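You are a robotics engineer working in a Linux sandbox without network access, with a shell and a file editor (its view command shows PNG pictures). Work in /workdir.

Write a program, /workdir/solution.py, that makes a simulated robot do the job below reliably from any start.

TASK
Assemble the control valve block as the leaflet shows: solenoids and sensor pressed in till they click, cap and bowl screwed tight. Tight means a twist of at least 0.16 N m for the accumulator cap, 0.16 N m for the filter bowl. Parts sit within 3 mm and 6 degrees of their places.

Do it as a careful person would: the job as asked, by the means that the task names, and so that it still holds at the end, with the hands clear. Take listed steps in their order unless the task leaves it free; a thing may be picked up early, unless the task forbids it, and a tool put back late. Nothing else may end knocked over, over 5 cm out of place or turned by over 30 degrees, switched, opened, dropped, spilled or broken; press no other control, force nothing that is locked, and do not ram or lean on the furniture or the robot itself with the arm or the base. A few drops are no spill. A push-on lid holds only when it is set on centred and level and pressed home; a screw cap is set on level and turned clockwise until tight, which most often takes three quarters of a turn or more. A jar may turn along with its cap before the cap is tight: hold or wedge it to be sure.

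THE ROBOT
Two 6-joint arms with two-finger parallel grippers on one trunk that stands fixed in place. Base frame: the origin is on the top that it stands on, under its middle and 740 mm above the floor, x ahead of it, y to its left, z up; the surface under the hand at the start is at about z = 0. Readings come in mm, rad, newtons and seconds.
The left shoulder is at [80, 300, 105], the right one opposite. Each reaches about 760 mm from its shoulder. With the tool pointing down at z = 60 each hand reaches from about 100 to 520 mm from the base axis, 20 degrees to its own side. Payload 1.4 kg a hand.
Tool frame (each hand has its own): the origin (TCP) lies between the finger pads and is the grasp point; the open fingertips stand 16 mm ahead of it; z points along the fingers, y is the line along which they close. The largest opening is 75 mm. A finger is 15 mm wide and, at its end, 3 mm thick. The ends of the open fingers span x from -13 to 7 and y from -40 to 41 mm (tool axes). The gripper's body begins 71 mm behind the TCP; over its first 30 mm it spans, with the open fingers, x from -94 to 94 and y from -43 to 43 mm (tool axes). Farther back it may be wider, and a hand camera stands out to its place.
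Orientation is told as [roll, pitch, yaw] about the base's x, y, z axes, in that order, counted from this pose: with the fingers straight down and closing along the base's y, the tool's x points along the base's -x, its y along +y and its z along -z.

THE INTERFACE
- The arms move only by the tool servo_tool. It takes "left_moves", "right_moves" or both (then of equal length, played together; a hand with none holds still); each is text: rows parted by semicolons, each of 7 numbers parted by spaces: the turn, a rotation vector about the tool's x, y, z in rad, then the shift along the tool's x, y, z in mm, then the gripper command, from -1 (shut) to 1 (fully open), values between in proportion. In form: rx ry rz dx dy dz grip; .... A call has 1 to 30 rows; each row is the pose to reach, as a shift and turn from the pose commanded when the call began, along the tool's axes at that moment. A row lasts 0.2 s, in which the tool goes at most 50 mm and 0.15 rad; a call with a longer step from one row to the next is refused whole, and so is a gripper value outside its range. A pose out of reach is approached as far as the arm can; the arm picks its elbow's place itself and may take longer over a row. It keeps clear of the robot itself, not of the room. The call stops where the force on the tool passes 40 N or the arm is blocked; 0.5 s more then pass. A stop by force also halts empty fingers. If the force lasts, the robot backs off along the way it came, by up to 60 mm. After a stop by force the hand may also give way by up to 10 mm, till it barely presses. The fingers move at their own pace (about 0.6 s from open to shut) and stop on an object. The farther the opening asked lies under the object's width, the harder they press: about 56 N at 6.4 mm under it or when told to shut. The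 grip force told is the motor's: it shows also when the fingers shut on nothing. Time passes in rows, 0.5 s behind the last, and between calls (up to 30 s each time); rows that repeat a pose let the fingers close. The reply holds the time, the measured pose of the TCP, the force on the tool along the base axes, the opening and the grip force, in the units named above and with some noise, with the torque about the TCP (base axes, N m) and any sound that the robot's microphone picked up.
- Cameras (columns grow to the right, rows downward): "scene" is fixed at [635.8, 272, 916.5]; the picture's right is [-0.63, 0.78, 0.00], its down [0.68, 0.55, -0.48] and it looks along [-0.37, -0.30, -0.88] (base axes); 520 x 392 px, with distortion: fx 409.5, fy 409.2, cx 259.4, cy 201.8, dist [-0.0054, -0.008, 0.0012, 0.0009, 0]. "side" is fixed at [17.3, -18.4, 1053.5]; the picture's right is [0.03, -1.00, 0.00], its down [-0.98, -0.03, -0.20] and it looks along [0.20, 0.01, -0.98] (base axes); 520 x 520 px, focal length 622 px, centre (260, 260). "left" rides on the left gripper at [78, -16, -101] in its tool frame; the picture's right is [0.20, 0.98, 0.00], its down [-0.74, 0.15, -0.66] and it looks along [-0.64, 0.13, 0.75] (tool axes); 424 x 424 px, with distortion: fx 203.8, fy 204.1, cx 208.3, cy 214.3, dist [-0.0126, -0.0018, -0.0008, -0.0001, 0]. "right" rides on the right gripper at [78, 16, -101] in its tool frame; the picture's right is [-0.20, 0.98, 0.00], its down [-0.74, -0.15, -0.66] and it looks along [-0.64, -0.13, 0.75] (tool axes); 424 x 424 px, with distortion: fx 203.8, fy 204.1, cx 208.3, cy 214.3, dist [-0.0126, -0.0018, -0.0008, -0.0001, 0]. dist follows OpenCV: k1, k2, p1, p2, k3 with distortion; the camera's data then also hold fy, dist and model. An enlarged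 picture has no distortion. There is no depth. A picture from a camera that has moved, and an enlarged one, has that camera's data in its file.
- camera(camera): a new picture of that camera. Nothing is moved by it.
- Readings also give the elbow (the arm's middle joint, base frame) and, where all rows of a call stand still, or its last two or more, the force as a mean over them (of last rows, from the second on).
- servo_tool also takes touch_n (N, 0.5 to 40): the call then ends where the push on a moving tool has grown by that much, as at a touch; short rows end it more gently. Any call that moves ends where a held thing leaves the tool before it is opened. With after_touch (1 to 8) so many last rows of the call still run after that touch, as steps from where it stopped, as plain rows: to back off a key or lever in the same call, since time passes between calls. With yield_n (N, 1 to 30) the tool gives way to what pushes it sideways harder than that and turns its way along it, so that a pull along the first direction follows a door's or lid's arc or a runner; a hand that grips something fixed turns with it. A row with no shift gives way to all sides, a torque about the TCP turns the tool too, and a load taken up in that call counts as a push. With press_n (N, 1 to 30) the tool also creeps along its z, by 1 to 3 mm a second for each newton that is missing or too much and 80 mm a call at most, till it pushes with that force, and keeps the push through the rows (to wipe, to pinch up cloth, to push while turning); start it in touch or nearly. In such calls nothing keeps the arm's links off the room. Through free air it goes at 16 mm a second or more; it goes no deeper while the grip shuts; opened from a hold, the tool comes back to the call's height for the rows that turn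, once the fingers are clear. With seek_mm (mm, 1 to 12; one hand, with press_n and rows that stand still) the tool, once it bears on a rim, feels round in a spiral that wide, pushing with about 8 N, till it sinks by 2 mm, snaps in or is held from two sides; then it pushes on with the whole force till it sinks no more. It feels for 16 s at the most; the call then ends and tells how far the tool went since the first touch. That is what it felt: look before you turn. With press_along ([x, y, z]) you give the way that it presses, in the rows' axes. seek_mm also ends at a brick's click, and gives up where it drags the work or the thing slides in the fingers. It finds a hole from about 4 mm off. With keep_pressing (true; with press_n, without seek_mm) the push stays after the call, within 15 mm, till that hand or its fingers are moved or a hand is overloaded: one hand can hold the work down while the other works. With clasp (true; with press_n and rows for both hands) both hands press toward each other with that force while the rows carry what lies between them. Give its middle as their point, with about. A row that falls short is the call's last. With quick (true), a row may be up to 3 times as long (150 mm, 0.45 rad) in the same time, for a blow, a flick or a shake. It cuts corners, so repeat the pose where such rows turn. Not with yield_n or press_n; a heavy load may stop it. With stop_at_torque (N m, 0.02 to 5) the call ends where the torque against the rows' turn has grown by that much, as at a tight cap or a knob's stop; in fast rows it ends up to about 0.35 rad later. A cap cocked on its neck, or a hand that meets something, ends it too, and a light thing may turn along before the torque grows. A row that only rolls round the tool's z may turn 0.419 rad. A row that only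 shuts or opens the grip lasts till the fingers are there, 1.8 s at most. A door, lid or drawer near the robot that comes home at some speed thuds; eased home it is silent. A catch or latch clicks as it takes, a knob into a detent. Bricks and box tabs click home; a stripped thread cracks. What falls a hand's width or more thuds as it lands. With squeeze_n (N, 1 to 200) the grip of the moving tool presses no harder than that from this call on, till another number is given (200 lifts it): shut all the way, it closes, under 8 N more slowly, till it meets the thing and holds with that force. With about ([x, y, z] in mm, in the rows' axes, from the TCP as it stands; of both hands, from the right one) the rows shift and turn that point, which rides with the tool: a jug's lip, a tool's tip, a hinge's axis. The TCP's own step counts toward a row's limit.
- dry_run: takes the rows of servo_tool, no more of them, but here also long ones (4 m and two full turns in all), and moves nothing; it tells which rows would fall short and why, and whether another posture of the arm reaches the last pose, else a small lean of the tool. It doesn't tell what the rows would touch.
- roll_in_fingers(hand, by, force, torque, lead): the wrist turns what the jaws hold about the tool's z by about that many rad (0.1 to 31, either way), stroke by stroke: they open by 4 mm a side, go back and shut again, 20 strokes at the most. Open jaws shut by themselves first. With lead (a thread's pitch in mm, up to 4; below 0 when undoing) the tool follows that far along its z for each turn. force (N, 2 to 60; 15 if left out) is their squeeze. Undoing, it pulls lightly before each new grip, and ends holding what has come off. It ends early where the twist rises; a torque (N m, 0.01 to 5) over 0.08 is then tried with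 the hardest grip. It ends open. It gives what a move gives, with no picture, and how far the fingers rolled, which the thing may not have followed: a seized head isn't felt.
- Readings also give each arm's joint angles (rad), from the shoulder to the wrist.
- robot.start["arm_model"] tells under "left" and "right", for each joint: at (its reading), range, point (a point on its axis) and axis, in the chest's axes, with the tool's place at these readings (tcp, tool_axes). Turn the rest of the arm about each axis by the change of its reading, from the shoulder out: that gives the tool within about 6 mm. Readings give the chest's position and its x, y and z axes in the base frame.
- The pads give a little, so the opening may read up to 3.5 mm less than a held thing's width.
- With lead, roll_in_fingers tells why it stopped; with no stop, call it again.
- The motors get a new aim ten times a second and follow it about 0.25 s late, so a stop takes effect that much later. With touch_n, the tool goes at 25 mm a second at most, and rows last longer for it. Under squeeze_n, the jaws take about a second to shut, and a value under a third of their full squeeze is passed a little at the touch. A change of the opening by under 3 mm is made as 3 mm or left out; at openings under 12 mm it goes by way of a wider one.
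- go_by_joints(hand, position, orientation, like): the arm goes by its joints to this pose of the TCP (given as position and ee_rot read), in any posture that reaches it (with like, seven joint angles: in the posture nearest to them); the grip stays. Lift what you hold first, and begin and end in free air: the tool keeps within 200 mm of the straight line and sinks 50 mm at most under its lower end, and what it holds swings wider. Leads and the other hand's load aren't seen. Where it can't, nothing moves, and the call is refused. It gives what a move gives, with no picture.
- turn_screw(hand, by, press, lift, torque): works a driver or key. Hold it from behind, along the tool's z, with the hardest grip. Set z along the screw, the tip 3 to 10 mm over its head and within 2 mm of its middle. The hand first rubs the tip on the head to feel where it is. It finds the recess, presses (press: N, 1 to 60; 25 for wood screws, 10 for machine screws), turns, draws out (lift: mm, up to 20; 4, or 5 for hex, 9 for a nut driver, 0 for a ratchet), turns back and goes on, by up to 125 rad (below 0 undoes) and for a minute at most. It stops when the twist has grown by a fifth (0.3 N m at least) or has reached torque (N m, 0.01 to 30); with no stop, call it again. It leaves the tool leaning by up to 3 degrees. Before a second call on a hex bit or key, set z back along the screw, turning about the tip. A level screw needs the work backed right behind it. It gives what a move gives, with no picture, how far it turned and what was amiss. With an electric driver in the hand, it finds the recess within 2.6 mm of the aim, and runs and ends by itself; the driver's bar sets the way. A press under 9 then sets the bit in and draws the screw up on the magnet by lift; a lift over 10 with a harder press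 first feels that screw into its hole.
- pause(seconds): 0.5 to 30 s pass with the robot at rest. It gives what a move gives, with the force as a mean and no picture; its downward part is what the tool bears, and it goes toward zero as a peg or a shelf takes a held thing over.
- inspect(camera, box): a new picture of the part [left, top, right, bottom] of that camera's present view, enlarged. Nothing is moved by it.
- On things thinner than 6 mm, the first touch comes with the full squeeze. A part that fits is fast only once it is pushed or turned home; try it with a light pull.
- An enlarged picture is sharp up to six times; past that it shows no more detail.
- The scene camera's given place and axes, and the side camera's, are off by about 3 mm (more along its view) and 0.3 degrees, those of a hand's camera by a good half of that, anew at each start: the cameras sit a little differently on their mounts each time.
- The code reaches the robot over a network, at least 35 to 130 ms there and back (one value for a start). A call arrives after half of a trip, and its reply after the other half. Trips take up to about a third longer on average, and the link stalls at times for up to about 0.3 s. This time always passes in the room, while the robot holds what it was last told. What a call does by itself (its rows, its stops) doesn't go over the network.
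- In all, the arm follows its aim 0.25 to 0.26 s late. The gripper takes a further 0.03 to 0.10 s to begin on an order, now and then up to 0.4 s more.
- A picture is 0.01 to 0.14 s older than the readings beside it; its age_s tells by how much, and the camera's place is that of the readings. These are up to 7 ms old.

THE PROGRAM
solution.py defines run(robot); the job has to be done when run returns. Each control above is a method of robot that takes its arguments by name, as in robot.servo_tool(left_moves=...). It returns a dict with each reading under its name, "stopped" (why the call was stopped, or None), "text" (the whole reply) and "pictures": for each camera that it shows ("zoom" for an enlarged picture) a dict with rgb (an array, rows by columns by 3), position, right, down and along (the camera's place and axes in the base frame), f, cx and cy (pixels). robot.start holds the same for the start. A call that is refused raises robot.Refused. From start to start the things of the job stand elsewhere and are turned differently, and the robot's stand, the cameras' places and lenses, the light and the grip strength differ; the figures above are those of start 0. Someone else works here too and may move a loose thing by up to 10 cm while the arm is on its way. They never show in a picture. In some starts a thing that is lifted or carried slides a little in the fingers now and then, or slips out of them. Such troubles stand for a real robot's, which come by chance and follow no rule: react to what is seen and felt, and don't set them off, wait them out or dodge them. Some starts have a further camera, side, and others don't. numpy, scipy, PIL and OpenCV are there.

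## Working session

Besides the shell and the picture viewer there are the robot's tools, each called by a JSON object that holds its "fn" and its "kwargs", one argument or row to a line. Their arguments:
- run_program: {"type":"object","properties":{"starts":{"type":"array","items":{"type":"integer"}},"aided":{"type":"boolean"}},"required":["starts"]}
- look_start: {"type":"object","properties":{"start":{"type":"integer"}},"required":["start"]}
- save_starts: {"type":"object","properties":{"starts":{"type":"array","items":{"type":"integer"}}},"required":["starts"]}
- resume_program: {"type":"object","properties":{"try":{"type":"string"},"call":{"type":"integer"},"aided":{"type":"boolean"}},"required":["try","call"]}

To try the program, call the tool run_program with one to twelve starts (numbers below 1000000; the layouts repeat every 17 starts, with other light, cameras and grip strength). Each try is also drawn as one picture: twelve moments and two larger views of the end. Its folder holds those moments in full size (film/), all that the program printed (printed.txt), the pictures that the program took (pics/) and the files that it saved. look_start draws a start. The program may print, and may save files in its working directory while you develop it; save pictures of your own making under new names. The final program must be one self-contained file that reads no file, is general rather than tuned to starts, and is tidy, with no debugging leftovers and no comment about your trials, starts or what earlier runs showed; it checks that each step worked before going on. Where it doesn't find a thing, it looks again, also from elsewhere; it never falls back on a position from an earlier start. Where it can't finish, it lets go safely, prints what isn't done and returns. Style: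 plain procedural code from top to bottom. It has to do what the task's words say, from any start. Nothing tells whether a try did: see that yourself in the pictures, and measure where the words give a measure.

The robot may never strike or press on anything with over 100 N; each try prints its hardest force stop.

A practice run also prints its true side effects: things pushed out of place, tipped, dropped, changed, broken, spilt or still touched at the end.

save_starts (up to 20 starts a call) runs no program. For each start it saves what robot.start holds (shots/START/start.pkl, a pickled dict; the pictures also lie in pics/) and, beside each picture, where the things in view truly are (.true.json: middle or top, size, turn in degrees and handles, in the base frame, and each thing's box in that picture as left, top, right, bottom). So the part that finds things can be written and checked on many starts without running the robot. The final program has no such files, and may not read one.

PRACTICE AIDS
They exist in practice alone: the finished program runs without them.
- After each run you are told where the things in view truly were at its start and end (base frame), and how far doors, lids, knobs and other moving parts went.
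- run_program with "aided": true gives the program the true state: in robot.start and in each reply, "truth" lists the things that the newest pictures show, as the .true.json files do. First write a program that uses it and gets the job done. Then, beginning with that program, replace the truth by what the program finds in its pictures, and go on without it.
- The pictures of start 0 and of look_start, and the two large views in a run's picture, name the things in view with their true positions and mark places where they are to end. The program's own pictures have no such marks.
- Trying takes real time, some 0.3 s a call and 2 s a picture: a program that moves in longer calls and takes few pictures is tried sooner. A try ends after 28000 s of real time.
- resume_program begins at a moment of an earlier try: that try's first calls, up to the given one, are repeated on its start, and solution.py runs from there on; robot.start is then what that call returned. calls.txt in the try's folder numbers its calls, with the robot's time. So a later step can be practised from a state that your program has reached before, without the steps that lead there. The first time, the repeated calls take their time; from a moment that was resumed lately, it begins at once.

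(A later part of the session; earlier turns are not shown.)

```bash
cd /workdir && cat src/d_plan.py
```

```text
# ---------------------------------------------------------------- keeping clear

def box_points(low, high, counts):
    return np.stack(np.meshgrid(*[np.linspace(*v) for v in zip(low, high, counts)]), -1).reshape(-1, 3)


@lru_cache(None)
def hand_points(hand, width):
    """Points all over the fingers at this opening, the gripper's body, the wrist and the camera."""
    pieces = [box_points((-94, -44, -85), (8, 44, -62), (7, 6, 2)), box_points((-73, -29, -140), (-15, 29, -110), (3, 3, 2)),
              box_points((-135, -35, -205), (-10, 35, -140), (4, 3, 3)),
              box_points((25, -20, -122), (101, 20, -87), (6, 3, 3)) - [0, 17 * SIDE[hand], 0]]
    for z in (16, 11, 5, -2, -10, -19, -29, -40, -52):
        back, thick = (np.interp(-z, (-16, 6, 52), values) for values in ((-5, -25, -80), (3, 7.5, 27)))
        row = box_points((back, width / 2, z), (7, width / 2 + thick, z), (int((7 - back) / 9) + 2, 2, 1))
        pieces += [row, row * [1, -1, 1]]
    return np.vstack(pieces)


def posts(skip=None):
    """Upright cylinders, as x, y, radius and top, round everything small that stands in the way."""
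    found = [(0, 0, 32, 1100), (0, 0, 68, 70)] + [(*arm_base(hand)[:2], 52, 150) for hand in HANDS]
    found += [(*point[:2], 9, 25) for point in S.holders]
    found += [(*carry(block_pose(), (*neck, 0))[:2], 17, BLOCK_TOP + NECK_TOP) for neck in (ACCUMULATOR, FILTER)]
    return np.array(found + part_posts(skip))


def gap(points, cylinders):
    """How near these points come to the cylinders, the block or the leaflet."""
    low, high = points.min(0) - 30, points.max(0) + 30
    x, y, radius, top = cylinders.T
    near = cylinders[(x + radius > low[0]) & (x - radius < high[0]) & (y + radius > low[1]) & (y - radius < high[1])
                     & (top > low[2])]
    aside = np.linalg.norm(points[:, None, :2] - near[:, :2], axis=2) - near[:, 2]
    least = np.maximum(aside, points[:, 2:] - near[:, 3]).min(initial=30.0)
    x, y, z = carry(inverse(block_pose()), points).T
    for (x0, x1, y0, y1), top in ((BLOCK_FACE, 0), (BLOCK_PLATE, BOLT_TOP - BLOCK_TOP)):
        least = min(least, np.max([x0 - x, x - x1, y0 - y, y - y1, z - top], 0).min())
    if S.leaflet is not None:
        (x, y, z), (width, depth, height) = carry(inverse(S.leaflet), points).T, LEAFLET
        face = (z * depth - x * height) / np.hypot(depth, height)
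        least = min(least, np.max([face, np.abs(y) - width / 2, z - height], 0).min() - 4)
    return least


def hand_gap(hand, T, width, cylinders):
    """The room round a hand and what it holds; without cylinders, only that over the table."""
    arm = S.arms[hand]
    points = hand_points(hand, round(width))
    if arm.held is not None:
        points = np.vstack([points, part_hull(arm.held.kind, arm.hold)])
    points = carry(T, points)
    room = (points[:, 2] + np.where(np.linalg.norm(points - carry(T, TIP), axis=1) < 45, 12, 0)).min()
    other_arm = (*arm_base(HANDS[hand == 'left'])[:2], 75, 450)
    return room if cylinders is None else min(room, gap(points, np.vstack([cylinders, other_arm])))


def route(hand, start, end, height, radius):
    """Poses from start to end by way of a height, swinging at no more than a radius."""
    ends = []
    for T in (start, end):
        T = raised(T, max(0.0, height - carry(T, TIP)[2]))
        out = (carry(T, TIP) - arm_base(hand)) * [1, 1, 0]
        excess = np.linalg.norm(out) - np.clip(np.linalg.norm(out), 170, radius)
        ends.append([T, shifted(T, -excess * unit(out))])
    stops = [start] + [within_reach(hand, T) for T in ends[0] + ends[1][::-1]] + [end]
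    if any(T is None for T in stops):
        return None
    poses = [T for a, b in zip(stops, stops[1:]) for T in arc(hand, a, b)]
    return None if any(T is None for T in poses) else poses


def clear_route(hand, start, end, widths):
    """The lowest route that keeps well clear at these openings, or else the clearest; None if none will do."""
    cylinders, best, most = posts(), None, -np.inf
    needed = min([14] + [hand_gap(hand, T, w, cylinders) - 3 for T in (start, end) for w in widths])
    for radius, height in [*product((700, 400), (105, 125, 150, 175)), (330, 200)]:
        poses = route(hand, start, end, height, radius)
        if poses is not None:
            room = min(hand_gap(hand, T, w, cylinders) for T in poses for w in widths)
            if room > most:
                best, most = poses, room
            if room >= needed:
                break
    return best if most >= min(needed, 6) else None


def detours(hand, start, end):
    """Poses to go round by: either end swung aside, and one straight ahead of the arm."""
    swung = [turned_about(raised(T, max(0.0, 140 - carry(T, TIP)[2])), arm_base(hand), angle * UP)
             for angle in (0.4, -0.4, 0.8, -0.8) for T in (end, start)]
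    poses = [within_reach(hand, T) for T in swung + [stance(hand, arm_base(hand) + [220, 0, 50], 0, 0.3)]]
    return [T for T in poses if T is not None and hand_gap(hand, T, 75, posts()) > 14]


def find_way(hand, goal, width):
    """Poses through free air to a goal, for the present opening and this one; None if there is no clear way."""
    if goal is None:
        return None
    start, widths = hand_pose(hand), {S.arms[hand].width, width}
    poses = clear_route(hand, start, goal, widths)
    for via in [] if poses else detours(hand, start, goal):
        out, back = clear_route(hand, start, via, widths), clear_route(hand, via, goal, widths)
        if out and back:
            return out + back
    return poses


def travel(hand, goal, width=None):
    """Go to a pose in free air, and change the opening on the way."""
    arm = S.arms[hand]
    poses = find_way(hand, goal, arm.width if width is None else width)
    if poses is None:
        raise Trouble('there is no clear way for the %s hand' % hand)
    arm.grip = arm.grip if width is None else width
    if follow(hand, poses)['stopped']:
        raise Trouble('the %s hand was stopped on its way' % hand)


def park(hand):
    travel(hand, stance(hand, (250, 480 * SIDE[hand], 150), 0, 0.3))


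def take_turn(hand):
    """Get the other hand out of this one's way."""
    if S.working != hand:
        park(S.working)
    S.working = hand


# ---------------------------------------------------------------- choosing a grasp

# For each kind: how far from its foot the fingertips take it when it stands and when it lies, and its width there.
GRASPS = {'piston': (21, 22, 24), 'cap': (10, 19, 39), 'cartridge': (22, 30, 27), 'bowl': (24, 34, 45),
          'sensor': (23, 30, 18), 'solenoid': (21, 30, 28), **{colour: (38, 45, 8) for colour in BORES}}
WIDTH = {kind: grasp[2] for kind, grasp in GRASPS.items()}
OPENING = 14.0          # how much wider than a part the fingers come down over it
ASKEW = {'cap': 0.35, 'bowl': 0.25, 'piston': 0.2, 'cartridge': 0.15, 'solenoid': 0.1}
LEANS = (0.37, 0.5, 0.25, 0.62, 0.1, 0.75, 0.0, -0.1, -0.2)
YAWS = sorted(np.arange(-1.8, 1.81, 0.15), key=abs)


def merit_of(hand, T, width, rises, cylinders):
    """How good a pose is to work at, by the room round the hand there and at these heights over it.

    Poses like those that the robot refused, or that were tried before, count for less.
    """
    penalty = sum(cost for whose, other, cost in S.shunned
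                  if whose == hand and np.linalg.norm((T - other) * [100, 100, 100, 1]) < 25)
    if penalty == np.inf or min(reach_margin(hand, raised(T, rise)) for rise in rises) < 0.02:
        return -np.inf
    room = min(hand_gap(hand, raised(T, rise), width, cylinders) for rise in rises)
    return min(room, 15) - 3 * max(0, 6 - room) - penalty if room > 0.5 else -np.inf


def best_yaw(hand, tip, lean, width, rises, cylinders, tilt=np.zeros(3)):
    """The merit and pose of the best yaw for having the fingertips at a point."""
    best = (-np.inf, None)
    for yaw in YAWS:
        if 15 - 3 * abs(yaw) > best[0]:
            T = turned_about(stance(hand, tip, yaw, lean), tip, tilt)
            merit = merit_of(hand, T, width, rises, cylinders) - 3 * abs(yaw)
            best = (merit, T) if merit > best[0] else best
    return best


def best_pick(hand, part, lean):
    """The merit and pose for taking a part that stands on either end."""
    axis, height = part.pose[:3, 2], GRASPS[part.kind][0]
    tip = carry(part.pose, (height if axis[2] > 0 else HEIGHT[part.kind] - GRASPS[part.kind][1]) * UP)
    return best_yaw(hand, tip, lean, WIDTH[part.kind] + OPENING, (0, 25, 50), posts(skip=part),
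                    swing(UP, axis * np.sign(axis[2])))


def best_place(hand, part, seat, height, lean):
    """The merit and pose for putting a part in its seat, held so high and with this lean."""
    foot, cylinders = carry(block_pose(), seat.place + seat.home * UP), posts(skip=part)
    beside = cylinders[np.linalg.norm(cylinders[:, :2] - foot[:2], axis=1) > 3]
    rises = (max(0, BLOCK_TOP + 18 - foot[2] - height), seat.first - seat.home + 20)
    return best_yaw(hand, foot + height * UP, lean, WIDTH[part.kind] + 8, rises, beside)


def plan_carry(part, seat):
    """The hand and its pose for taking a standing part so that it can go straight to its seat, or None."""
    best, most = None, -np.inf
    for lean in LEANS if tilt_of(part.pose) < 0.5 else ():
        for hand in HANDS:
            cost = 12 * abs(lean - LEANS[0]) + np.linalg.norm(carry(block_pose(), seat.place) - arm_base(hand)) / 100
            if 30 - cost > most:
                merit, pick = best_pick(hand, part, lean)
                if merit + 15 - cost > most:
                    merit += best_place(hand, part, seat, GRASPS[part.kind][0], lean)[0] - cost
                    best, most = ((hand, pick), merit) if merit > most else (best, most)
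    return best


def lying_pick(part, way, lean, roll):
    """The tool pose for taking a lying part, leaning one way along it and rolled about it; None if that is too flat."""
    point = carry(part.pose, GRASPS[part.kind][1] * UP)
    R = turn(roll * way) @ about_z(np.arctan2(way[1], way[0])) @ about_y(-lean) @ DOWN
    floor = part_hull(part.kind, part.pose)[:, 2].min()
    lowest = floor + 3 + 6 * abs(np.sin(lean)) + (WIDTH[part.kind] + OPENING) / 2 * abs(np.sin(roll))
    deeper = min(5.0, point[2] - lowest)
    return pose(point + deeper * turn(roll * way) @ -UP - R @ TIP, R) if deeper > -1.5 else None


def picks(part):
    """All ways to take a part however it stands or lies, as (hand, pose), the roomiest first."""
    axis, cylinders, found = part.pose[:3, 2], posts(skip=part), []
    for hand, lean in product(HANDS, (0.7, 0.6, 0.78, 0.5, 0.37, 0.15, 0.0, -0.2, -0.4, -0.55, -0.63, -0.7)):
        if abs(axis[2]) > 0.7:
            found.append((*best_pick(hand, part, lean), hand))
            continue
        for way in (axis, -axis):
            poses = [(roll, lying_pick(part, way, lean, roll)) for roll in (0, 0.25, -0.25, 0.5, -0.5)]
            found.append(max([(merit_of(hand, T, WIDTH[part.kind] + OPENING, (0, 25, 50), cylinders) - 12 * abs(roll),
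                               T, hand) for roll, T in poses if T is not None] + [(-np.inf, None, hand)],
                             key=lambda each: each[0]))
    return [(hand, T) for merit, T, hand in sorted(found, key=lambda each: -each[0]) if merit > -np.inf]


def free_spots(hand, part):
    """Clear places on the table that this hand reaches well, the roomiest and those near the block first."""
    spots, cylinders = grid_of(*table_grid(35)).reshape(-1, 3), posts(skip=part)
    away = np.linalg.norm((spots - arm_base(hand))[:, :2], axis=1)
    spots = spots[(230 < away) & (away < 430) & (spots[:, 0] > 130)]
    inner, outer = (circle((0, 0, 5), radius, 12)[0] for radius in (25, 70))
    spots = [spot for spot in spots if gap(spot + inner, cylinders) > 28]
    return sorted(spots, key=lambda spot: np.linalg.norm(spot - block_pose()[:3, 3]) - 4 * gap(spot + outer, cylinders))


def landings(hand, part, hold, quarters, first=()):
    """Ways to set a part, held so, on the table, as ((spot, yaw), tool pose); those given come first.

    It ends so many quarter turns from upright. A squat part may be let go a little askew, to keep the hand clear.
    """
    lean, slack = np.arctan2(-hold[0, 2], -hold[2, 2]), ASKEW.get(part.kind, 0)
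    lean -= quarters * np.copysign(np.pi / 2, lean)
    lean += np.clip(np.clip(lean, -0.7, 0.8) - lean, -slack, slack)
    width, cylinders, level = WIDTH[part.kind] + OPENING, posts(skip=part), stance(hand, np.zeros(3), 0, lean)
    height = -part_hull(part.kind, level @ hold)[:, 2].min()
    if abs(lean) < 1.1 and hand_gap(hand, raised(level, height), width, None) > 7:
        for spot, yaw in chain(first, product(free_spots(hand, part), YAWS)):
            T = stance(hand, spot + height * UP, yaw, lean)
            if merit_of(hand, T, width, (0, 40), cylinders) > 7:
                yield (spot, yaw), T


def at_rest(kind, T):
    """The pose in which a part comes to rest on the table when it is let go at T."""
    axis = UP * np.sign(T[2, 2]) if abs(T[2, 2]) > 0.7 else unit(T[:3, 2] * [1, 1, 0])
    T = turned_about(T, middle_of(kind, T), swing(T[:3, 2], axis))
    return raised(T, -part_hull(kind, T)[:, 2].min())


def imagine(part, T, test):
    """What a test gives for the part at another pose."""
    before, part.pose = part.pose, T
    result = test()
    part.pose = before
    return result


def plan_shift(part, seat, quarters):
    """The hand, its pose for taking a part, and a way to set it down: upright, or on its side to be stood up next."""
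    def serves():
        return plan_shift(part, seat, 0) if quarters else plan_carry(part, seat)

    tries = 0
    for hand, pick in picks(part):
        hold = inverse(pick) @ part.pose
        for way, T in islice(landings(hand, part, hold, quarters), 0, 48, 6):
            tries += 1
            if tries < 40 and imagine(part, at_rest(part.kind, T @ hold), serves):
                return hand, pick, quarters, way
    return None


def over_pick(hand, part, pick):
    """The pose from which the hand comes down to take a part."""
    top = part_hull(part.kind, part.pose)[:, 2].max()
    return within_reach(hand, raised(pick, max(top + 25, 70) - carry(pick, TIP)[2]))


def plan_fetch(part, seat):
    """The best plan for a part that the robot allows: the hand, its pose, and the way to set it down, if any."""
    for _ in range(80):
        plan = plan_carry(part, seat) or plan_shift(part, seat, 0) or plan_shift(part, seat, 1)
        if plan is None:
            break
        hand, pick = plan[:2]
        take_turn(hand)
        way = find_way(hand, over_pick(hand, part, pick), WIDTH[part.kind] + OPENING)
        around = [shifted(pick, step) for step in circle((0, 0, -2), 5, 6)[0]]
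        allowed = way is not None and robot_allows(hand, way, [raised(pick, 50), raised(pick, 25), *around])
        S.shunned.append((hand, pick, 15 if allowed else np.inf))
        if allowed:
            return plan
    raise Trouble('the %s cannot be reached' % part.kind)
```

```bash
cd /workdir && cat src/e_find.py
```

```text
# ---------------------------------------------------------------- looking round

LOOK_HEIGHT = 135.0


def look_pose(hand, heading, radius, yaw=0.0, lean=-0.1):
    tip = arm_base(hand) * [1, 1, 0] + [radius * np.cos(heading), radius * np.sin(heading), LOOK_HEIGHT]
    return within_reach(hand, stance(hand, tip, yaw, lean))


def go_to(hand, T, width=0.0):
    take_turn(hand)
    travel(hand, T, width)


def look_from(hand, T):
    go_to(hand, T)
    return snap(hand)


def find_block():
    """Sweep the table until the block's rings show. Gives the views taken."""
    views = []
    for radius in (290, 200, 370):
        for hand in HANDS:
            for heading in (-0.7, -1.15, -0.2, 0.4):
                views.append(look_from(hand, look_pose(hand, heading * SIDE[hand], radius)))
                T, merit = search_rings(views[-1], np.arange(170, 480, 5.0), np.arange(-450, 450, 5.0),
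                                        np.arange(-0.3, 0.31, 0.06))
                S.estimate[:3] = T[0, 3], T[1, 3], np.arctan2(T[1, 0], T[0, 0])
                if merit > 0.45 and sight_block(views[-1]) is not None:
                    return views
    raise Trouble('the block was not found')


def table_grid(step, centre=None, reach=None):
    """The x and y of a grid over the work area, or over the part of it round a point."""
    xs, ys = np.arange(40, S.estimate[0] + 280, step), S.estimate[1] + np.arange(-470, 470, step)
    if centre is None:
        return xs, ys
    return xs[np.abs(xs - centre[0]) < reach], ys[np.abs(ys - centre[1]) < reach]


def imagined_view(hand, T):
    view = SimpleNamespace(**vars(S.arms[hand].plain))
    view.pose = T @ view.mount
    return view


def share_in_view(hand, T, points, skip):
    """The share of these points that neither the block nor a part hides from the camera at this tool pose."""
    eye = imagined_view(hand, T).pose[:3, 3]
    return np.mean(~behind_block(points + UP, eye) & ~behind_parts(points, eye, skip))


def pose_to_see(hand, point, yaw, lean):
    """The tool pose at looking height from which a point shows well clear of the fingers."""
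    T = stance(hand, point, yaw, lean)
    eye, ray = imagined_view(hand, T).pose[:3, 3], T[:3, :3] @ [-0.28, 0, 0.96]
    way = (eye[2] + LOOK_HEIGHT - 2 * point[2]) / -ray[2]
    return shifted(T, point - way * ray - eye)


def best_look(points, skip=None):
    """The hand and its pose that show these points best."""
    best, most, middle, cylinders = None, -np.inf, points.mean(0), posts()
    for hand in HANDS:
        for lean in (0.3, 0.05, -0.2, 0.55, 0.8):
            for yaw in (0, 0.5, -0.5, 1, -1, 1.5, -1.5):
                T = pose_to_see(hand, middle, yaw, lean)
                merit = 20 * share_in_view(hand, T, points, skip) - abs(yaw) - 4 * abs(lean - 0.3)
                merit -= np.linalg.norm(middle - arm_base(hand)) / 100
                if merit > most and reach_margin(hand, T) > 0.02 and hand_gap(hand, T, 0, cylinders) > 15:
                    best, most = (hand, T), merit
    return best


def covering_looks(xs, ys, planned=()):
    """Looks, as (hand, pose), that show every place of this grid from about two sides."""
    points = surface_grid(xs, ys).reshape(-1, 3) + 8 * UP
    cylinders, choices = posts(), []
    for hand in HANDS:
        for heading in np.arange(-1.25, 1.3, 0.25):
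            for radius, yaw in ((175, 0), (175, 1.3), (175, -1.3), (260, 0), (350, 0), (440, 0)):
                T = look_pose(hand, heading, radius, yaw)
                if T is not None and T[0, 3] < S.estimate[0] + 150 and hand_gap(hand, T, 0, cylinders) > 20:
                    choices.append((hand, T))
    views = [imagined_view(*look) for look in list(planned) + choices]
    gains = np.minimum([worth(view, points) * ~behind_parts(points, view.pose[:3, 3], None) for view in views], 0.4)
    seen, looks = gains[:len(planned)].sum(0), list(planned)
    while True:
        added = (np.sqrt(np.minimum(seen + gains[len(planned):], 0.7)) - np.sqrt(np.minimum(seen, 0.7))).sum(1)
        if added.max() < 0.003 * len(points) + 0.8:
            break
        looks.append(choices[added.argmax()])
        seen = seen + gains[len(planned) + added.argmax()]
    return sorted(looks, key=lambda look: (look[0] != S.working, look[0], joint_angles(*look)[0]))


def take_looks(looks):
    views = []
    for hand, T in looks:
        views.append(look_from(hand, T))
        sight_block(views[-1])
    for view in views:
        view.pose = camera_pose(view, S.estimate)
    return [view for view in views if len(table_pixels(view)) > 60]


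def survey():
    """Find the block, calibrate both arms on it, and find the parts and what else stands about."""
    for hand in HANDS:
        S.arms[hand].grip = 0.0
        follow(hand, arc(hand, hand_pose(hand), within_reach(hand, raised(hand_pose(hand), 40))))
        S.arms[hand].plain = snap(hand)
    find_block()
    planned = []
    for hand in HANDS:
        out = (block_pose()[:3, 3] - arm_base(hand))[:2]
        planned += [(hand, look_pose(hand, np.arctan2(out[1], out[0]), min(np.linalg.norm(out), 450), yaw, lean))
                    for yaw, lean in ((0, 0.1), (-0.8, 0.37), (0.8, 0.2), (0, 0.65))]
    for y in (60, -60):
        planned.append(best_look(carry(block_pose(), segment((BLOCK_FACE[1] + 8, y - 50, -44),
                                                             (BLOCK_FACE[1] + 8, y + 50, -44), 9)[0])))
    views = take_looks(covering_looks(*table_grid(25), list(filter(None, planned))))
    S.leaflet = find_leaflet(views)
    for kind, T, merit in spot_parts(views, list(PROFILES) + ['solenoid'] * 3, *table_grid(3)):
        note('   spotted', kind, T[:3, 3], '%.2f' % merit)
        S.parts.append(SimpleNamespace(kind=kind, pose=T if merit > 0.1 else None, last=T[:3, 3], fitted=False))
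    S.holders = find_holders(views)


# ---------------------------------------------------------------- making sure of a part

FINE = [3, 2, 1.6, 1.5, 1.2, 1.2]


def close_up(hand, kind, T):
    return snap(hand, middle_of(kind, T), 1.4 * np.hypot(HEIGHT[kind], 2 * RADIUS[kind]))


def best_fit(view, mask, outline, starts, spread):
    """The best of the fits from these starts; the first one is favoured."""
    fits = [fit_outline([(view, mask)], outline, T, spread, FINE) for T in starts]
    return max(fits, key=lambda fit: fit.matched * fit.share * (1.2 if fit is fits[0] else 1))


def measure(hand, kind, T, skip):
    """The pose of a part that is about at T, from an enlarged picture; None if no such part shows there.

    A poor fit is tried again with the part tilted, the other way round, nearer and farther.
    """
    close, middle = close_up(hand, kind, T), middle_of(kind, T)
    mask, ray = clear_mask(close, skip), unit(middle - close.pose[:3, 3])
    outline = part_outline(kind, RACK_DEPTH * (kind in BORES and T[2, 2] > 0.7))
    if abs(T[2, 2]) > 0.7:
        starts = [shifted(T, way * unit(ray * [1, 1, 0])) for way in (0, 3, -3)]
        fit = best_fit(close, mask, outline, starts, spread_of([3, 3, 2], [0.004, 0.004, 1e-4]))
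        turns = [0.2 * axis for axis in circle((0, 0, 0), 1, 8)[0]]
    else:
        starts = [turned_about(shifted(T, way * T[:3, 2]), middle, angle * UP)
                  for way in (0, 3, -3) for angle in (0, 0.1, -0.1, 0.2, -0.2)]
        fit = best_fit(close, mask, outline, starts, spread_of([3, 3, 2], [0.01, 0.01, 0.1]))
        turns = [np.pi * UP] + [angle * np.cross(UP, T[:3, 2]) for angle in (0.15, -0.15, 0.3, -0.3)]
    note('measure', kind, 'moved', middle_of(kind, fit.pose) - middle, 'at', middle_of(kind, fit.pose), fit.pose[:3, 2], 'share %.2f' % fit.share, fit.matched)
    if fit.share < 0.8:
        spread = spread_of(3, 0.1)
        other = best_fit(close, mask, outline, [turned_about(T, middle, vector) for vector in turns], spread)
        starts = [shifted(each.pose, way * ray) for each in (other, fit) for way in (0, 7, -7, 14, -14)]
        other = best_fit(close, mask, outline, starts, spread)
        note('   other', middle_of(kind, other.pose), other.pose[:3, 2], 'share %.2f' % other.share, other.matched)
        fit = other if other.share > fit.share + 0.1 else fit
    return fit.pose if fit.share > 0.55 and fit.matched > 30 else None


def best_shift(view, part, reach):
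    """The best likeness of a part within some reach of its pose, and the pose that has it."""
    near = np.arange(-reach, reach + 0.1, 1.5)
    shifts = grid_of(near, near)
    merit = likeness_map([view], part.kind, middle_of(part.kind, part.pose) + shifts, part.pose[:3, 2], part)
    shift = shifts[np.unravel_index(merit.argmax(), merit.shape)] * (merit.max() > 0.05)
    note('shift', part.kind, 'merit %.2f' % merit.max(), shift)
    return merit.max(), shifted(part.pose, shift)


def examine(hand, part, reach):
    """A new view, and the pose of a loose part within some reach of where it was; None if it is not there."""
    whole = snap(hand)
    sight_block(whole)
    return whole, measure(hand, part.kind, best_shift(whole, part, reach)[1], part)


def notice_moves(hand, view, target):
    """Look for loose parts that somebody has put near the target."""
    def firmness(part):
        return 0 if part.pose is None else 1 + (best_shift(view, part, 3)[0] > 0.15), np.linalg.norm(part.last - spot)

    grid = grid_of(*table_grid(3, target.last, 100))
    others = [part for part in S.parts if not part.fitted and (part is not target or part.pose is None)]
    for kind in sorted({part.kind for part in others}) if grid.size else ():
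        merit = likeness_map([view], kind, grid + HEIGHT[kind] / 2 * UP, UP)
        spot = grid[np.unravel_index(merit.argmax(), merit.shape)]
        if merit.max() > 0.25: note('   stray?', kind, spot, '%.2f' % merit.max())
        T = measure(hand, kind, pose(spot), None) if merit.max() > 0.25 else None
        if T is not None:
            place_at(min([part for part in others if part.kind == kind], key=firmness), T)


def place_at(part, T):
    """Keep a part's new pose, or None for not known, and the last place at which it was thought to be."""
    part.pose = T
    part.last = part.last if T is None else middle_of(part.kind, T)


def look_at(part):
    """Go and look at a loose part and its surroundings. Its pose is None afterwards if it is not there."""
    look = best_look(part_hull(part.kind, part.pose), part)
    if look is None:
        part.pose = None
        return
    go_to(*look)
    view, T = examine(look[0], part, 12)
    place_at(part, T)
    notice_moves(look[0], view, part)


def locate(part):
    """Make sure where a loose part is. If it has gone, search round that place first, then all over the table."""
    if part.pose is not None:
        look_at(part)
    centre, tried = part.last, []
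    for reach in (135, 240, 2000):
        if part.pose is None:
            views = take_looks(covering_looks(*table_grid(20 if reach < 200 else 25, centre, reach)))
            note('search', part.kind, centre, reach, len(views))
            for T in islice(likely_poses(views, part.kind, *table_grid(3, centre, reach), tried), 4 if reach < 500 else 8):
                place_at(part, T)
                look_at(part)
                if part.pose is not None:
                    break
    if part.pose is None:
        part.last = centre
        raise Trouble('the %s was not found' % part.kind)
```

```bash
cd /workdir && cat src/f_work.py dev/shim.py
```

```text
# ---------------------------------------------------------------- taking a part

def check_hold(hand, view):
    """Measure how the part lies in the fingers; it may have slid or swung."""
    arm, here = S.arms[hand], hand_pose(hand)
    outline, T = part_outline(arm.held.kind), here @ arm.hold
    spread = spread_of(1.5, 0.02)
    starts = [raised(T, -slid) for slid in (0, 3, 6, 9, -3)]
    fit = best_fit(view, view.free, outline, starts, spread)
    if fit.share < 0.7:
        starts = [turned_about(shifted(each, aside * here[:3, 0]), carry(here, TIP / 2), angle * here[:3, 1])
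                  for each in starts for aside in (0, 3, -3) for angle in (0, 0.1, -0.1, 0.2, -0.2, 0.3, -0.3)]
        other = best_fit(view, view.free, outline, starts, spread)
        fit = other if other.share > fit.share + 0.08 else fit
    d = difference(fit.pose, T)
    note('hold', 'change', d[:3] @ here[:3, :3], d[3:] @ here[:3, :3] * 57, 'share %.2f' % fit.share, fit.matched, 'w', arm.width)
    if fit.share > 0.5:
        arm.hold = inverse(here) @ fit.pose


def take(hand, part, pick):
    """Take a part at this pose, corrected by what the camera shows on the way down, and lift it."""
    arm, kind, planned = S.arms[hand], part.kind, part.pose
    above = part_hull(kind, planned)[:, 2].max() - carry(pick, TIP)[2]

    def in_view(T):
        return share_in_view(hand, hand_pose(hand), part_hull(kind, T), part) > 0.7

    def grasp():
        T = turned_about(pick, planned[:3, 3], swing(planned[:3, 2], part.pose[:3, 2]))
        return shifted(T, part.pose[:3, 3] - planned[:3, 3])

    go_to(hand, over_pick(hand, part, pick), WIDTH[kind] + OPENING)
    if in_view(part.pose):
        place_at(part, examine(hand, part, 6)[1])
    if part.pose is None:
        raise Trouble('the %s is not where it was' % kind)
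    if reach_margin(hand, grasp()) < -0.03 or hand_gap(hand, grasp(), arm.width, posts(skip=part)) < -1:
        raise Trouble('the %s needs another grasp' % kind)
    settle(hand, raised(grasp(), above + 8), 1.5)
    move(hand, raised(grasp(), 3))
    T = examine(hand, part, 3)[1] if in_view(part.pose) else None
    part.pose = part.pose if T is None else T
    settle(hand, raised(grasp(), 1), 0.8)
    set_grip(hand, 0)
    note('width', arm.width)
    if not -4.5 < arm.width - WIDTH[kind] < 1.5:
        set_grip(hand, WIDTH[kind] + OPENING)
        raise Trouble('the fingers missed the %s' % kind)
    arm.held, arm.hold, part.pose = part, inverse(hand_pose(hand)) @ part.pose, None
    rise(hand, 40)
    if in_view(hand_pose(hand) @ arm.hold):
        check_hold(hand, close_up(hand, kind, hand_pose(hand) @ arm.hold))


def lower(hand, start, depth):
    """Lower the tool from a pose by so much, or till it is held up. Gives how far it has come."""
    aim, aside = max(0.0, start[2, 3] - hand_pose(hand)[2, 3]), np.zeros(3)
    while True:
        way = hand_pose(hand)[:3, 3] - start[:3, 3]
        note('   lower', way, 'lag %.1f' % (aim + way[2]), S.arms[hand].force)
        if -way[2] > depth - 1 or aim + way[2] > 6:
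            return -way[2]
        aim += np.clip(depth + way[2], 2, 4)
        aside = np.clip(aside - 0.3 * way * [1, 1, 0], -1.5, 1.5)
        move(hand, shifted(start, aside - aim * UP), 3)


def let_go(hand, T, opening=8.0):
    """Ease off, open the fingers and draw them up off the part, which is then at T."""
    arm = S.arms[hand]
    move(hand, hand_pose(hand))
    part, arm.held = arm.held, None
    place_at(part, T)
    set_grip(hand, WIDTH[part.kind] + opening)
    rise(hand, part_hull(part.kind, T)[:, 2].max() + 18 - carry(hand_pose(hand), TIP)[2])


def set_down(hand, quarters=0, *first):
    """Set the held part on the table, so many quarter turns from upright if that can be done."""
    arm, part = S.arms[hand], S.arms[hand].held

    def choose(first):
        arm.held = None
        found = next((each for turns in (quarters, 0, 1, 2) for each in landings(hand, part, arm.hold, turns, first)), None)
        arm.held = part
        if found is None:
            raise Trouble('there is no place for the %s' % part.kind)
        return found

    way, landing = choose(first)
    travel(hand, raised(landing, 30))
    check_hold(hand, close_up(hand, part.kind, hand_pose(hand) @ arm.hold))
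    same, landing = choose([way])
    if same[0] is not way[0]:
        travel(hand, raised(landing, 30))
    settle(hand, raised(landing, 12), 1.5)
    lower(hand, raised(landing, 12), 22)
    note('set down', (hand_pose(hand) @ arm.hold)[:3, 3], (hand_pose(hand) @ arm.hold)[:3, 2])
    let_go(hand, at_rest(part.kind, hand_pose(hand) @ arm.hold), OPENING)


# ---------------------------------------------------------------- putting it in

def seat_of(kind, place):
    """A part's place on the block, with heights over the block's face.

    Those of its foot: at the first rim, safely inside, when let go, and home. sunk is how much of it is hidden then.
    """
    first, inside, free, home, sunk = {
        'piston': (10, 5, -5, -12, 23), 'cap': (22, 9, 2, 0, 0), 'cartridge': (10, 5, 1, 0, 11),
        'bowl': (45, 9, 2, 0, 0), 'sensor': (0, -3, -7, -12, 12), 'solenoid': (16, -1.5, -4, -6, 6),
    }.get(kind, (0, -22, -33, -40, 38))
    return SimpleNamespace(kind=kind, place=np.array([*place, 0.0]), first=first, inside=inside, free=free, home=home,
                           sunk=sunk, part=None, clicked=False)


def seated(seat, level):
    return block_pose() @ pose(seat.place + level * UP)


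def posts_round(seat):
    """What stands in the way round a seat."""
    cylinders = posts(skip=seat.part)
    return cylinders[np.linalg.norm(cylinders[:, :2] - seated(seat, 0)[:2, 3], axis=1) > 3]


def pose_for(hand, block, foot):
    """The tool pose, yawed as it is now, at which the held part stands upright with its foot at a point of the block."""
    here = hand_pose(hand)
    T = here @ S.arms[hand].hold
    here = turned_about(here, T[:3, 3], swing(T[:3, 2], block[:3, 2]))
    return shifted(here, carry(block, foot) - T[:3, 3])


def regard(hand, seat):
    """Look at the held part and its seat together. Gives the block's pose as seen from here."""
    arm = S.arms[hand]
    kind, T = arm.held.kind, hand_pose(hand) @ arm.hold
    whole = snap(hand)
    mouth = carry(block_pose(), seat.place + seat.first * UP)
    close = snap(hand, (carry(T, 0.8 * HEIGHT[kind] * UP) + mouth) / 2, HEIGHT[kind] + 45)
    block = sight_block(whole, [close], [SimpleNamespace(kind=kind, pose=T)])
    check_hold(hand, close)
    note('regard', None if block is None else difference(block, block_pose()) * [1, 1, 1, 57, 57, 57])
    return block_pose() if block is None else block


def feel_round(hand):
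    """Circle the tool a little while what it holds bears on a rim."""
    aim, angles = S.arms[hand].aim, np.arange(1, 27) * np.pi / 4
    spiral = [shifted(aim, min(1.5 + a / 6, 4) * about_z(a)[:, 0]) for a in angles]
    send(hand, spiral + [aim, aim], pushing=True)


def insert(hand, seat):
    """Bring the held part into its seat. Gives the height of its foot."""
    arm = S.arms[hand]
    part, arm.held = arm.held, None
    lean = np.arctan2(-arm.hold[0, 2], -arm.hold[2, 2])
    T = best_place(hand, part, seat, carry(inverse(arm.hold), TIP)[2], lean)[1]
    arm.held = part
    if T is None:
        raise Trouble('the %s cannot be put in as it is held' % part.kind)
    travel(hand, raised(T, seat.first - seat.home + 20))
    block, top = regard(hand, seat), seat.first + 4
    for aside in [np.zeros(3)] * 2 + list(circle((0, 0, 0), 1.5, 4)[0]):
        settle(hand, pose_for(hand, block, seat.place + (top + 1) * UP), 1.0)
        block = regard(hand, seat)
        start = pose_for(hand, block, seat.place + aside + top * UP)
        settle(hand, start)
        level = top - lower(hand, start, top - seat.free)
        if level >= seat.inside:
            note('level %.1f' % level, 'FEEL')
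            feel_round(hand)
            level = top - lower(hand, start, top - seat.free)
        note('level %.1f' % level, 'STALL' if level >= seat.inside else '')
        if level < seat.inside:
            return level
        move(hand, start)
    raise Trouble('the %s does not go in' % part.kind)


def seated_level(hand, seat):
    """How high the foot of a part stands in its seat; None if it is not seen upright there."""
    whole, close = snap(hand), close_up(hand, seat.kind, seated(seat, seat.home + 4))
    block = sight_block(whole, [close])
    block = block_pose() if block is None else block
    starts = [block @ pose(seat.place + z * UP) for z in np.arange(seat.home, max(seat.inside, seat.home + 11), 2.5)]
    fit = best_fit(close, clear_mask(close, seat.part), part_outline(seat.kind, seat.sunk), starts,
                   spread_of([1, 1, 2], [0.02, 0.02, 1e-4]))
    T = inverse(block) @ fit.pose
    note('seat', seat.kind, T[:3, 3] - seat.place - seat.home * UP, T[:2, 2] * 57, 'share %.2f' % fit.share, fit.matched)
    if fit.share < 0.45 or tilt_of(T) > 0.08 or np.hypot(*(T[:3, 3] - seat.place)[:2]) > 2.5:
        return None
    seat.part.pose, seat.part.fitted = seated(seat, T[2, 3]), True
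    return T[2, 3]


def checked_level(hand, seat):
    level = seated_level(hand, seat)
    if level is None:
        raise Trouble('the %s does not sit in its place' % seat.kind)
    return level


def look_again(seat):
    """After a trouble: the level of the part if it is in its seat after all, or else None."""
    part, points = seat.part, part_hull(seat.kind, seated(seat, seat.home))
    if np.linalg.norm((part.last - points.mean(0))[:2]) > 40:
        return None
    hand, T = best_look(points[points[:, 2] > BLOCK_TOP + NECK_TOP], part)
    go_to(hand, T)
    level = seated_level(hand, seat)
    if level is None:
        part.pose, part.fitted, seat.clicked = None, False, False
    return level


def press_top(seat, level, force):
    """Press on a part in its seat with the shut fingers. Gives the hand."""
    tip = carry(seated(seat, level), HEIGHT[seat.kind] * UP)
    ways = [(*best_yaw(hand, tip, lean, 0, (-8, 20), posts_round(seat)), hand) for hand in HANDS for lean in (0.1, 0.3)]
    _, T, hand = max(ways, key=lambda way: way[0] - np.linalg.norm(tip - arm_base(way[2])) / 50)
    if T is None:
        raise Trouble('there is no room to press the %s' % seat.kind)
    go_to(hand, raised(T, 20))
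    sight_block(snap(hand))
    T = shifted(T, carry(seated(seat, level), HEIGHT[seat.kind] * UP) - tip)
    settle(hand, raised(T, 6), 0.8)
    lower(hand, raised(T, 6), 6 + level - seat.home)
    seat.clicked |= push_down(hand, force)
    rise(hand, 35)
    return hand


# ---------------------------------------------------------------- screwing

PITCH = 1.5
TIGHT = 0.45        # N m; well over what is asked, since the joints' friction shows in the reading


def plan_strokes(seat, tip):
    """The hand, its lean and the yaws from which and to which it can turn a part about the upright."""
    cylinders, best = posts_round(seat), (0, None)
    for lean in (0.0, 0.15, 0.3):
        for hand in sorted(HANDS, key=lambda h: np.linalg.norm(tip - arm_base(h))):
            first = None
            for yaw in np.arange(1.6, -1.61, -0.1):
                good = merit_of(hand, stance(hand, tip, yaw, lean), WIDTH[seat.kind] + 12, (0, 8), cylinders) > 6
                first = None if not good else yaw if first is None else first
                if good and first - yaw > best[0] + 0.3 * (best[1] is not None and best[1][:2] != (hand, lean)):
                    best = (first - yaw, (hand, lean, first, yaw))
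    if best[0] < 0.6:
        raise Trouble('there is no room to turn the %s' % seat.kind)
    return best[1]


def stroke(hand, tip, lean, first, last):
    """Turn what the fingers hold clockwise, bearing lightly on it. Gives the twist at the end."""
    arm, yaw = S.arms[hand], first
    while yaw > last and arm.torque[2] < TIGHT:
        yaw -= 0.3 if arm.torque[2] < 0.11 else 0.04
        yaw = max(yaw, last)
        T = stance(hand, tip - (2.5 + PITCH * (first - yaw) / (2 * np.pi)) * UP, yaw, lean)
        reply = follow(hand, [T], 10)
        note('   turn %.2f' % yaw, difference(T, hand_pose(hand))[[0, 1, 2, 5]] * [1, 1, 1, 1000], arm.torque[2], arm.force, arm.width)
        if reply['stopped']:
            raise Trouble('the turn was stopped')
    twist = arm.torque[2]
    move(hand, hand_pose(hand))
    return twist


def screw_tight(seat, level):
    """Screw a cap or bowl down, stroke by stroke, till it is both tight and home."""
    height, width = GRASPS[seat.kind][0] + 1, WIDTH[seat.kind]
    hand, lean, first, last = plan_strokes(seat, carry(seated(seat, 0), height * UP))
    note('screw', hand, lean, first, last)
    over = raised(stance(hand, carry(seated(seat, level), height * UP), first, lean), HEIGHT[seat.kind] - height)
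    go_to(hand, within_reach(hand, raised(over, 18)), width + 12)
    settle(hand, within_reach(hand, raised(over, 6)), 1.5)
    for _ in range(int(36 / (first - last)) + 1):
        tip = carry(seated(seat, level), height * UP)
        follow(hand, arc(hand, hand_pose(hand), stance(hand, tip, first, lean)), 14)
        settle(hand, stance(hand, tip, first, lean), 1.0)
        set_grip(hand, 0)
        twist = stroke(hand, tip, lean, first, last) if abs(S.arms[hand].width - width) < 4 else 0.0
        set_grip(hand, width + 12)
        level = checked_level(hand, seat)
        if twist >= TIGHT and level < seat.home + 3:
            rise(hand, HEIGHT[seat.kind] - height + 18)
            return
    raise Trouble('the %s does not get tight' % seat.kind)


# ---------------------------------------------------------------- the job

STEPS = [('piston', ACCUMULATOR), ('cap', ACCUMULATOR), ('cartridge', FILTER), ('bowl', FILTER),
         ('sensor', SENSOR_PORT), *BORES.items(), *[('solenoid', place) for place in BORES.values()]]
SCREWED, PRESSED = ('cap', 'bowl'), ('sensor', 'solenoid')
FIRM, LIGHT = 32.0, 10.0        # N


def fetch(seat):
    """Get a part for this seat into a hand that can put it in, by way of the table if need be. Gives the hand."""
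    part = min([part for part in S.parts if part.kind == seat.kind and not part.fitted],
               key=lambda part: (part.pose is not None, np.linalg.norm(part.last - seated(seat, 0)[:3, 3])))
    seat.part = part
    for _ in range(4):
        locate(part)
        hand, pick, *landing = plan_fetch(part, seat)
        note('=====', seat.kind, hand, joint_angles(hand, pick), landing)
        take(hand, part, pick)
        if not landing:
            return hand
        set_down(hand, *landing)
    raise Trouble('the %s does not stay upright' % seat.kind)


def fit_part(seat):
    """Do what is still missing at a seat, and check it."""
    level = None if seat.part is None else look_again(seat)
    if level is None:
        hand = fetch(seat)
        level = insert(hand, seat)
        seat.clicked = seat.kind in PRESSED and push_down(hand, FIRM)
        let_go(hand, seated(seat, level if seat.kind in SCREWED else seat.home))
        level = checked_level(hand, seat)
    if seat.kind in SCREWED:
        screw_tight(seat, level)
    elif level > seat.home + 2.5 or seat.kind in PRESSED and not seat.clicked:
        level = checked_level(press_top(seat, level, FIRM if seat.kind in PRESSED else LIGHT), seat)
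        if level > seat.home + 2.5 or seat.kind in PRESSED and not seat.clicked:
            raise Trouble('the %s does not go home' % seat.kind)


def get_clear():
    """After a step has failed: ease off, draw the hand up, and set down what it holds."""
    hand = S.working
    arm = S.arms[hand]
    send(hand, paced(arm.aim, [arm.read], 8))
    if arm.held is None and arm.grip < arm.width - 5:
        set_grip(hand, min(arm.width + 12, 75))
    lowest = carry(hand_pose(hand), TIP)[2] - (0 if arm.held is None else 45)
    rise(hand, np.clip(125 - lowest, 5, 90))
    if arm.held is not None:
        set_down(hand)


def put_down_here(hand):
    """The last resort for what a hand still holds: lower it till it rests on something, and let go."""
    arm, here = S.arms[hand], hand_pose(hand)
    lower(hand, here, part_hull(arm.held.kind, here @ arm.hold)[:, 2].min() + 5)
    let_go(hand, hand_pose(hand) @ arm.hold, OPENING)


def attempt(action, *arguments, tries):
    """Try an action so many times, getting clear after each trouble. Gives whether it worked."""
    for _ in range(tries):
        checkpoint()
        try:
            action(*arguments)
            return True
        except (Trouble, S.robot.Refused) as trouble:
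            print('Trouble:', trouble)
            note('TROUBLE', trouble)
            if action is not get_clear and not attempt(get_clear, tries=3):
                break
    return False


def run(robot):
    begin(robot)
    seats = [seat_of(kind, place) for kind, place in STEPS]
    if attempt(survey, tries=2):
        note('block', S.estimate[:3], len(S.holders))
        while seats and attempt(fit_part, seats[0], tries=6):
            seats.pop(0)
    if S.arms[S.working].held is not None:
        attempt(put_down_here, S.working, tries=1)
    attempt(park, S.working, tries=2)
    print('Not done: ' + ', '.join(seat.kind for seat in seats) if seats else 'All parts are fitted.')

# ---------------- dev recorder (not part of the final program) ----------------
import pickle as _pk, time as _tm, traceback as _tb
_LOG = open('notes.txt', 'w')
np.set_printoptions(precision=2, suppress=True, linewidth=250)
def note(*a): print(S.robot.n, *a, file=_LOG, flush=True)
def checkpoint():
    d = {k: v for k, v in vars(S).items() if k != 'robot'}
    _pk.dump(d, open('state_%d.pkl' % S.robot.n, 'wb'))
class _Rec:
    def __init__(s, robot):
        s._r = robot; s.start = robot.start; s.Refused = robot.Refused; s.log = []; s.n = 0
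        s._add('start', {}, robot.start, 0)
    def _add(s, name, kw, r, dt):
        d = {k: v for k, v in r.items() if k != 'pictures'}
        d['cams'] = {c: {k: v for k, v in p.items() if k != 'rgb'} for c, p in dict(r.get('pictures') or {}).items()} if name in ('start', 'camera', 'inspect') else {}
        s.log.append((s.n, name, kw, d, dt))
    def __getattr__(s, name):
        f = getattr(s._r, name)
        def g(**kw):
            t = _tm.time(); s.n += 1
            r = f(**kw)
            s._add(name, kw, r, _tm.time() - t)
            return r
        return g
_run = run
def run(robot):
    rec = _Rec(robot)
    try:
        _run(rec)
    except Exception:
        print(_tb.format_exc())
    finally:
        _pk.dump(rec.log, open('log.pkl', 'wb'))
```

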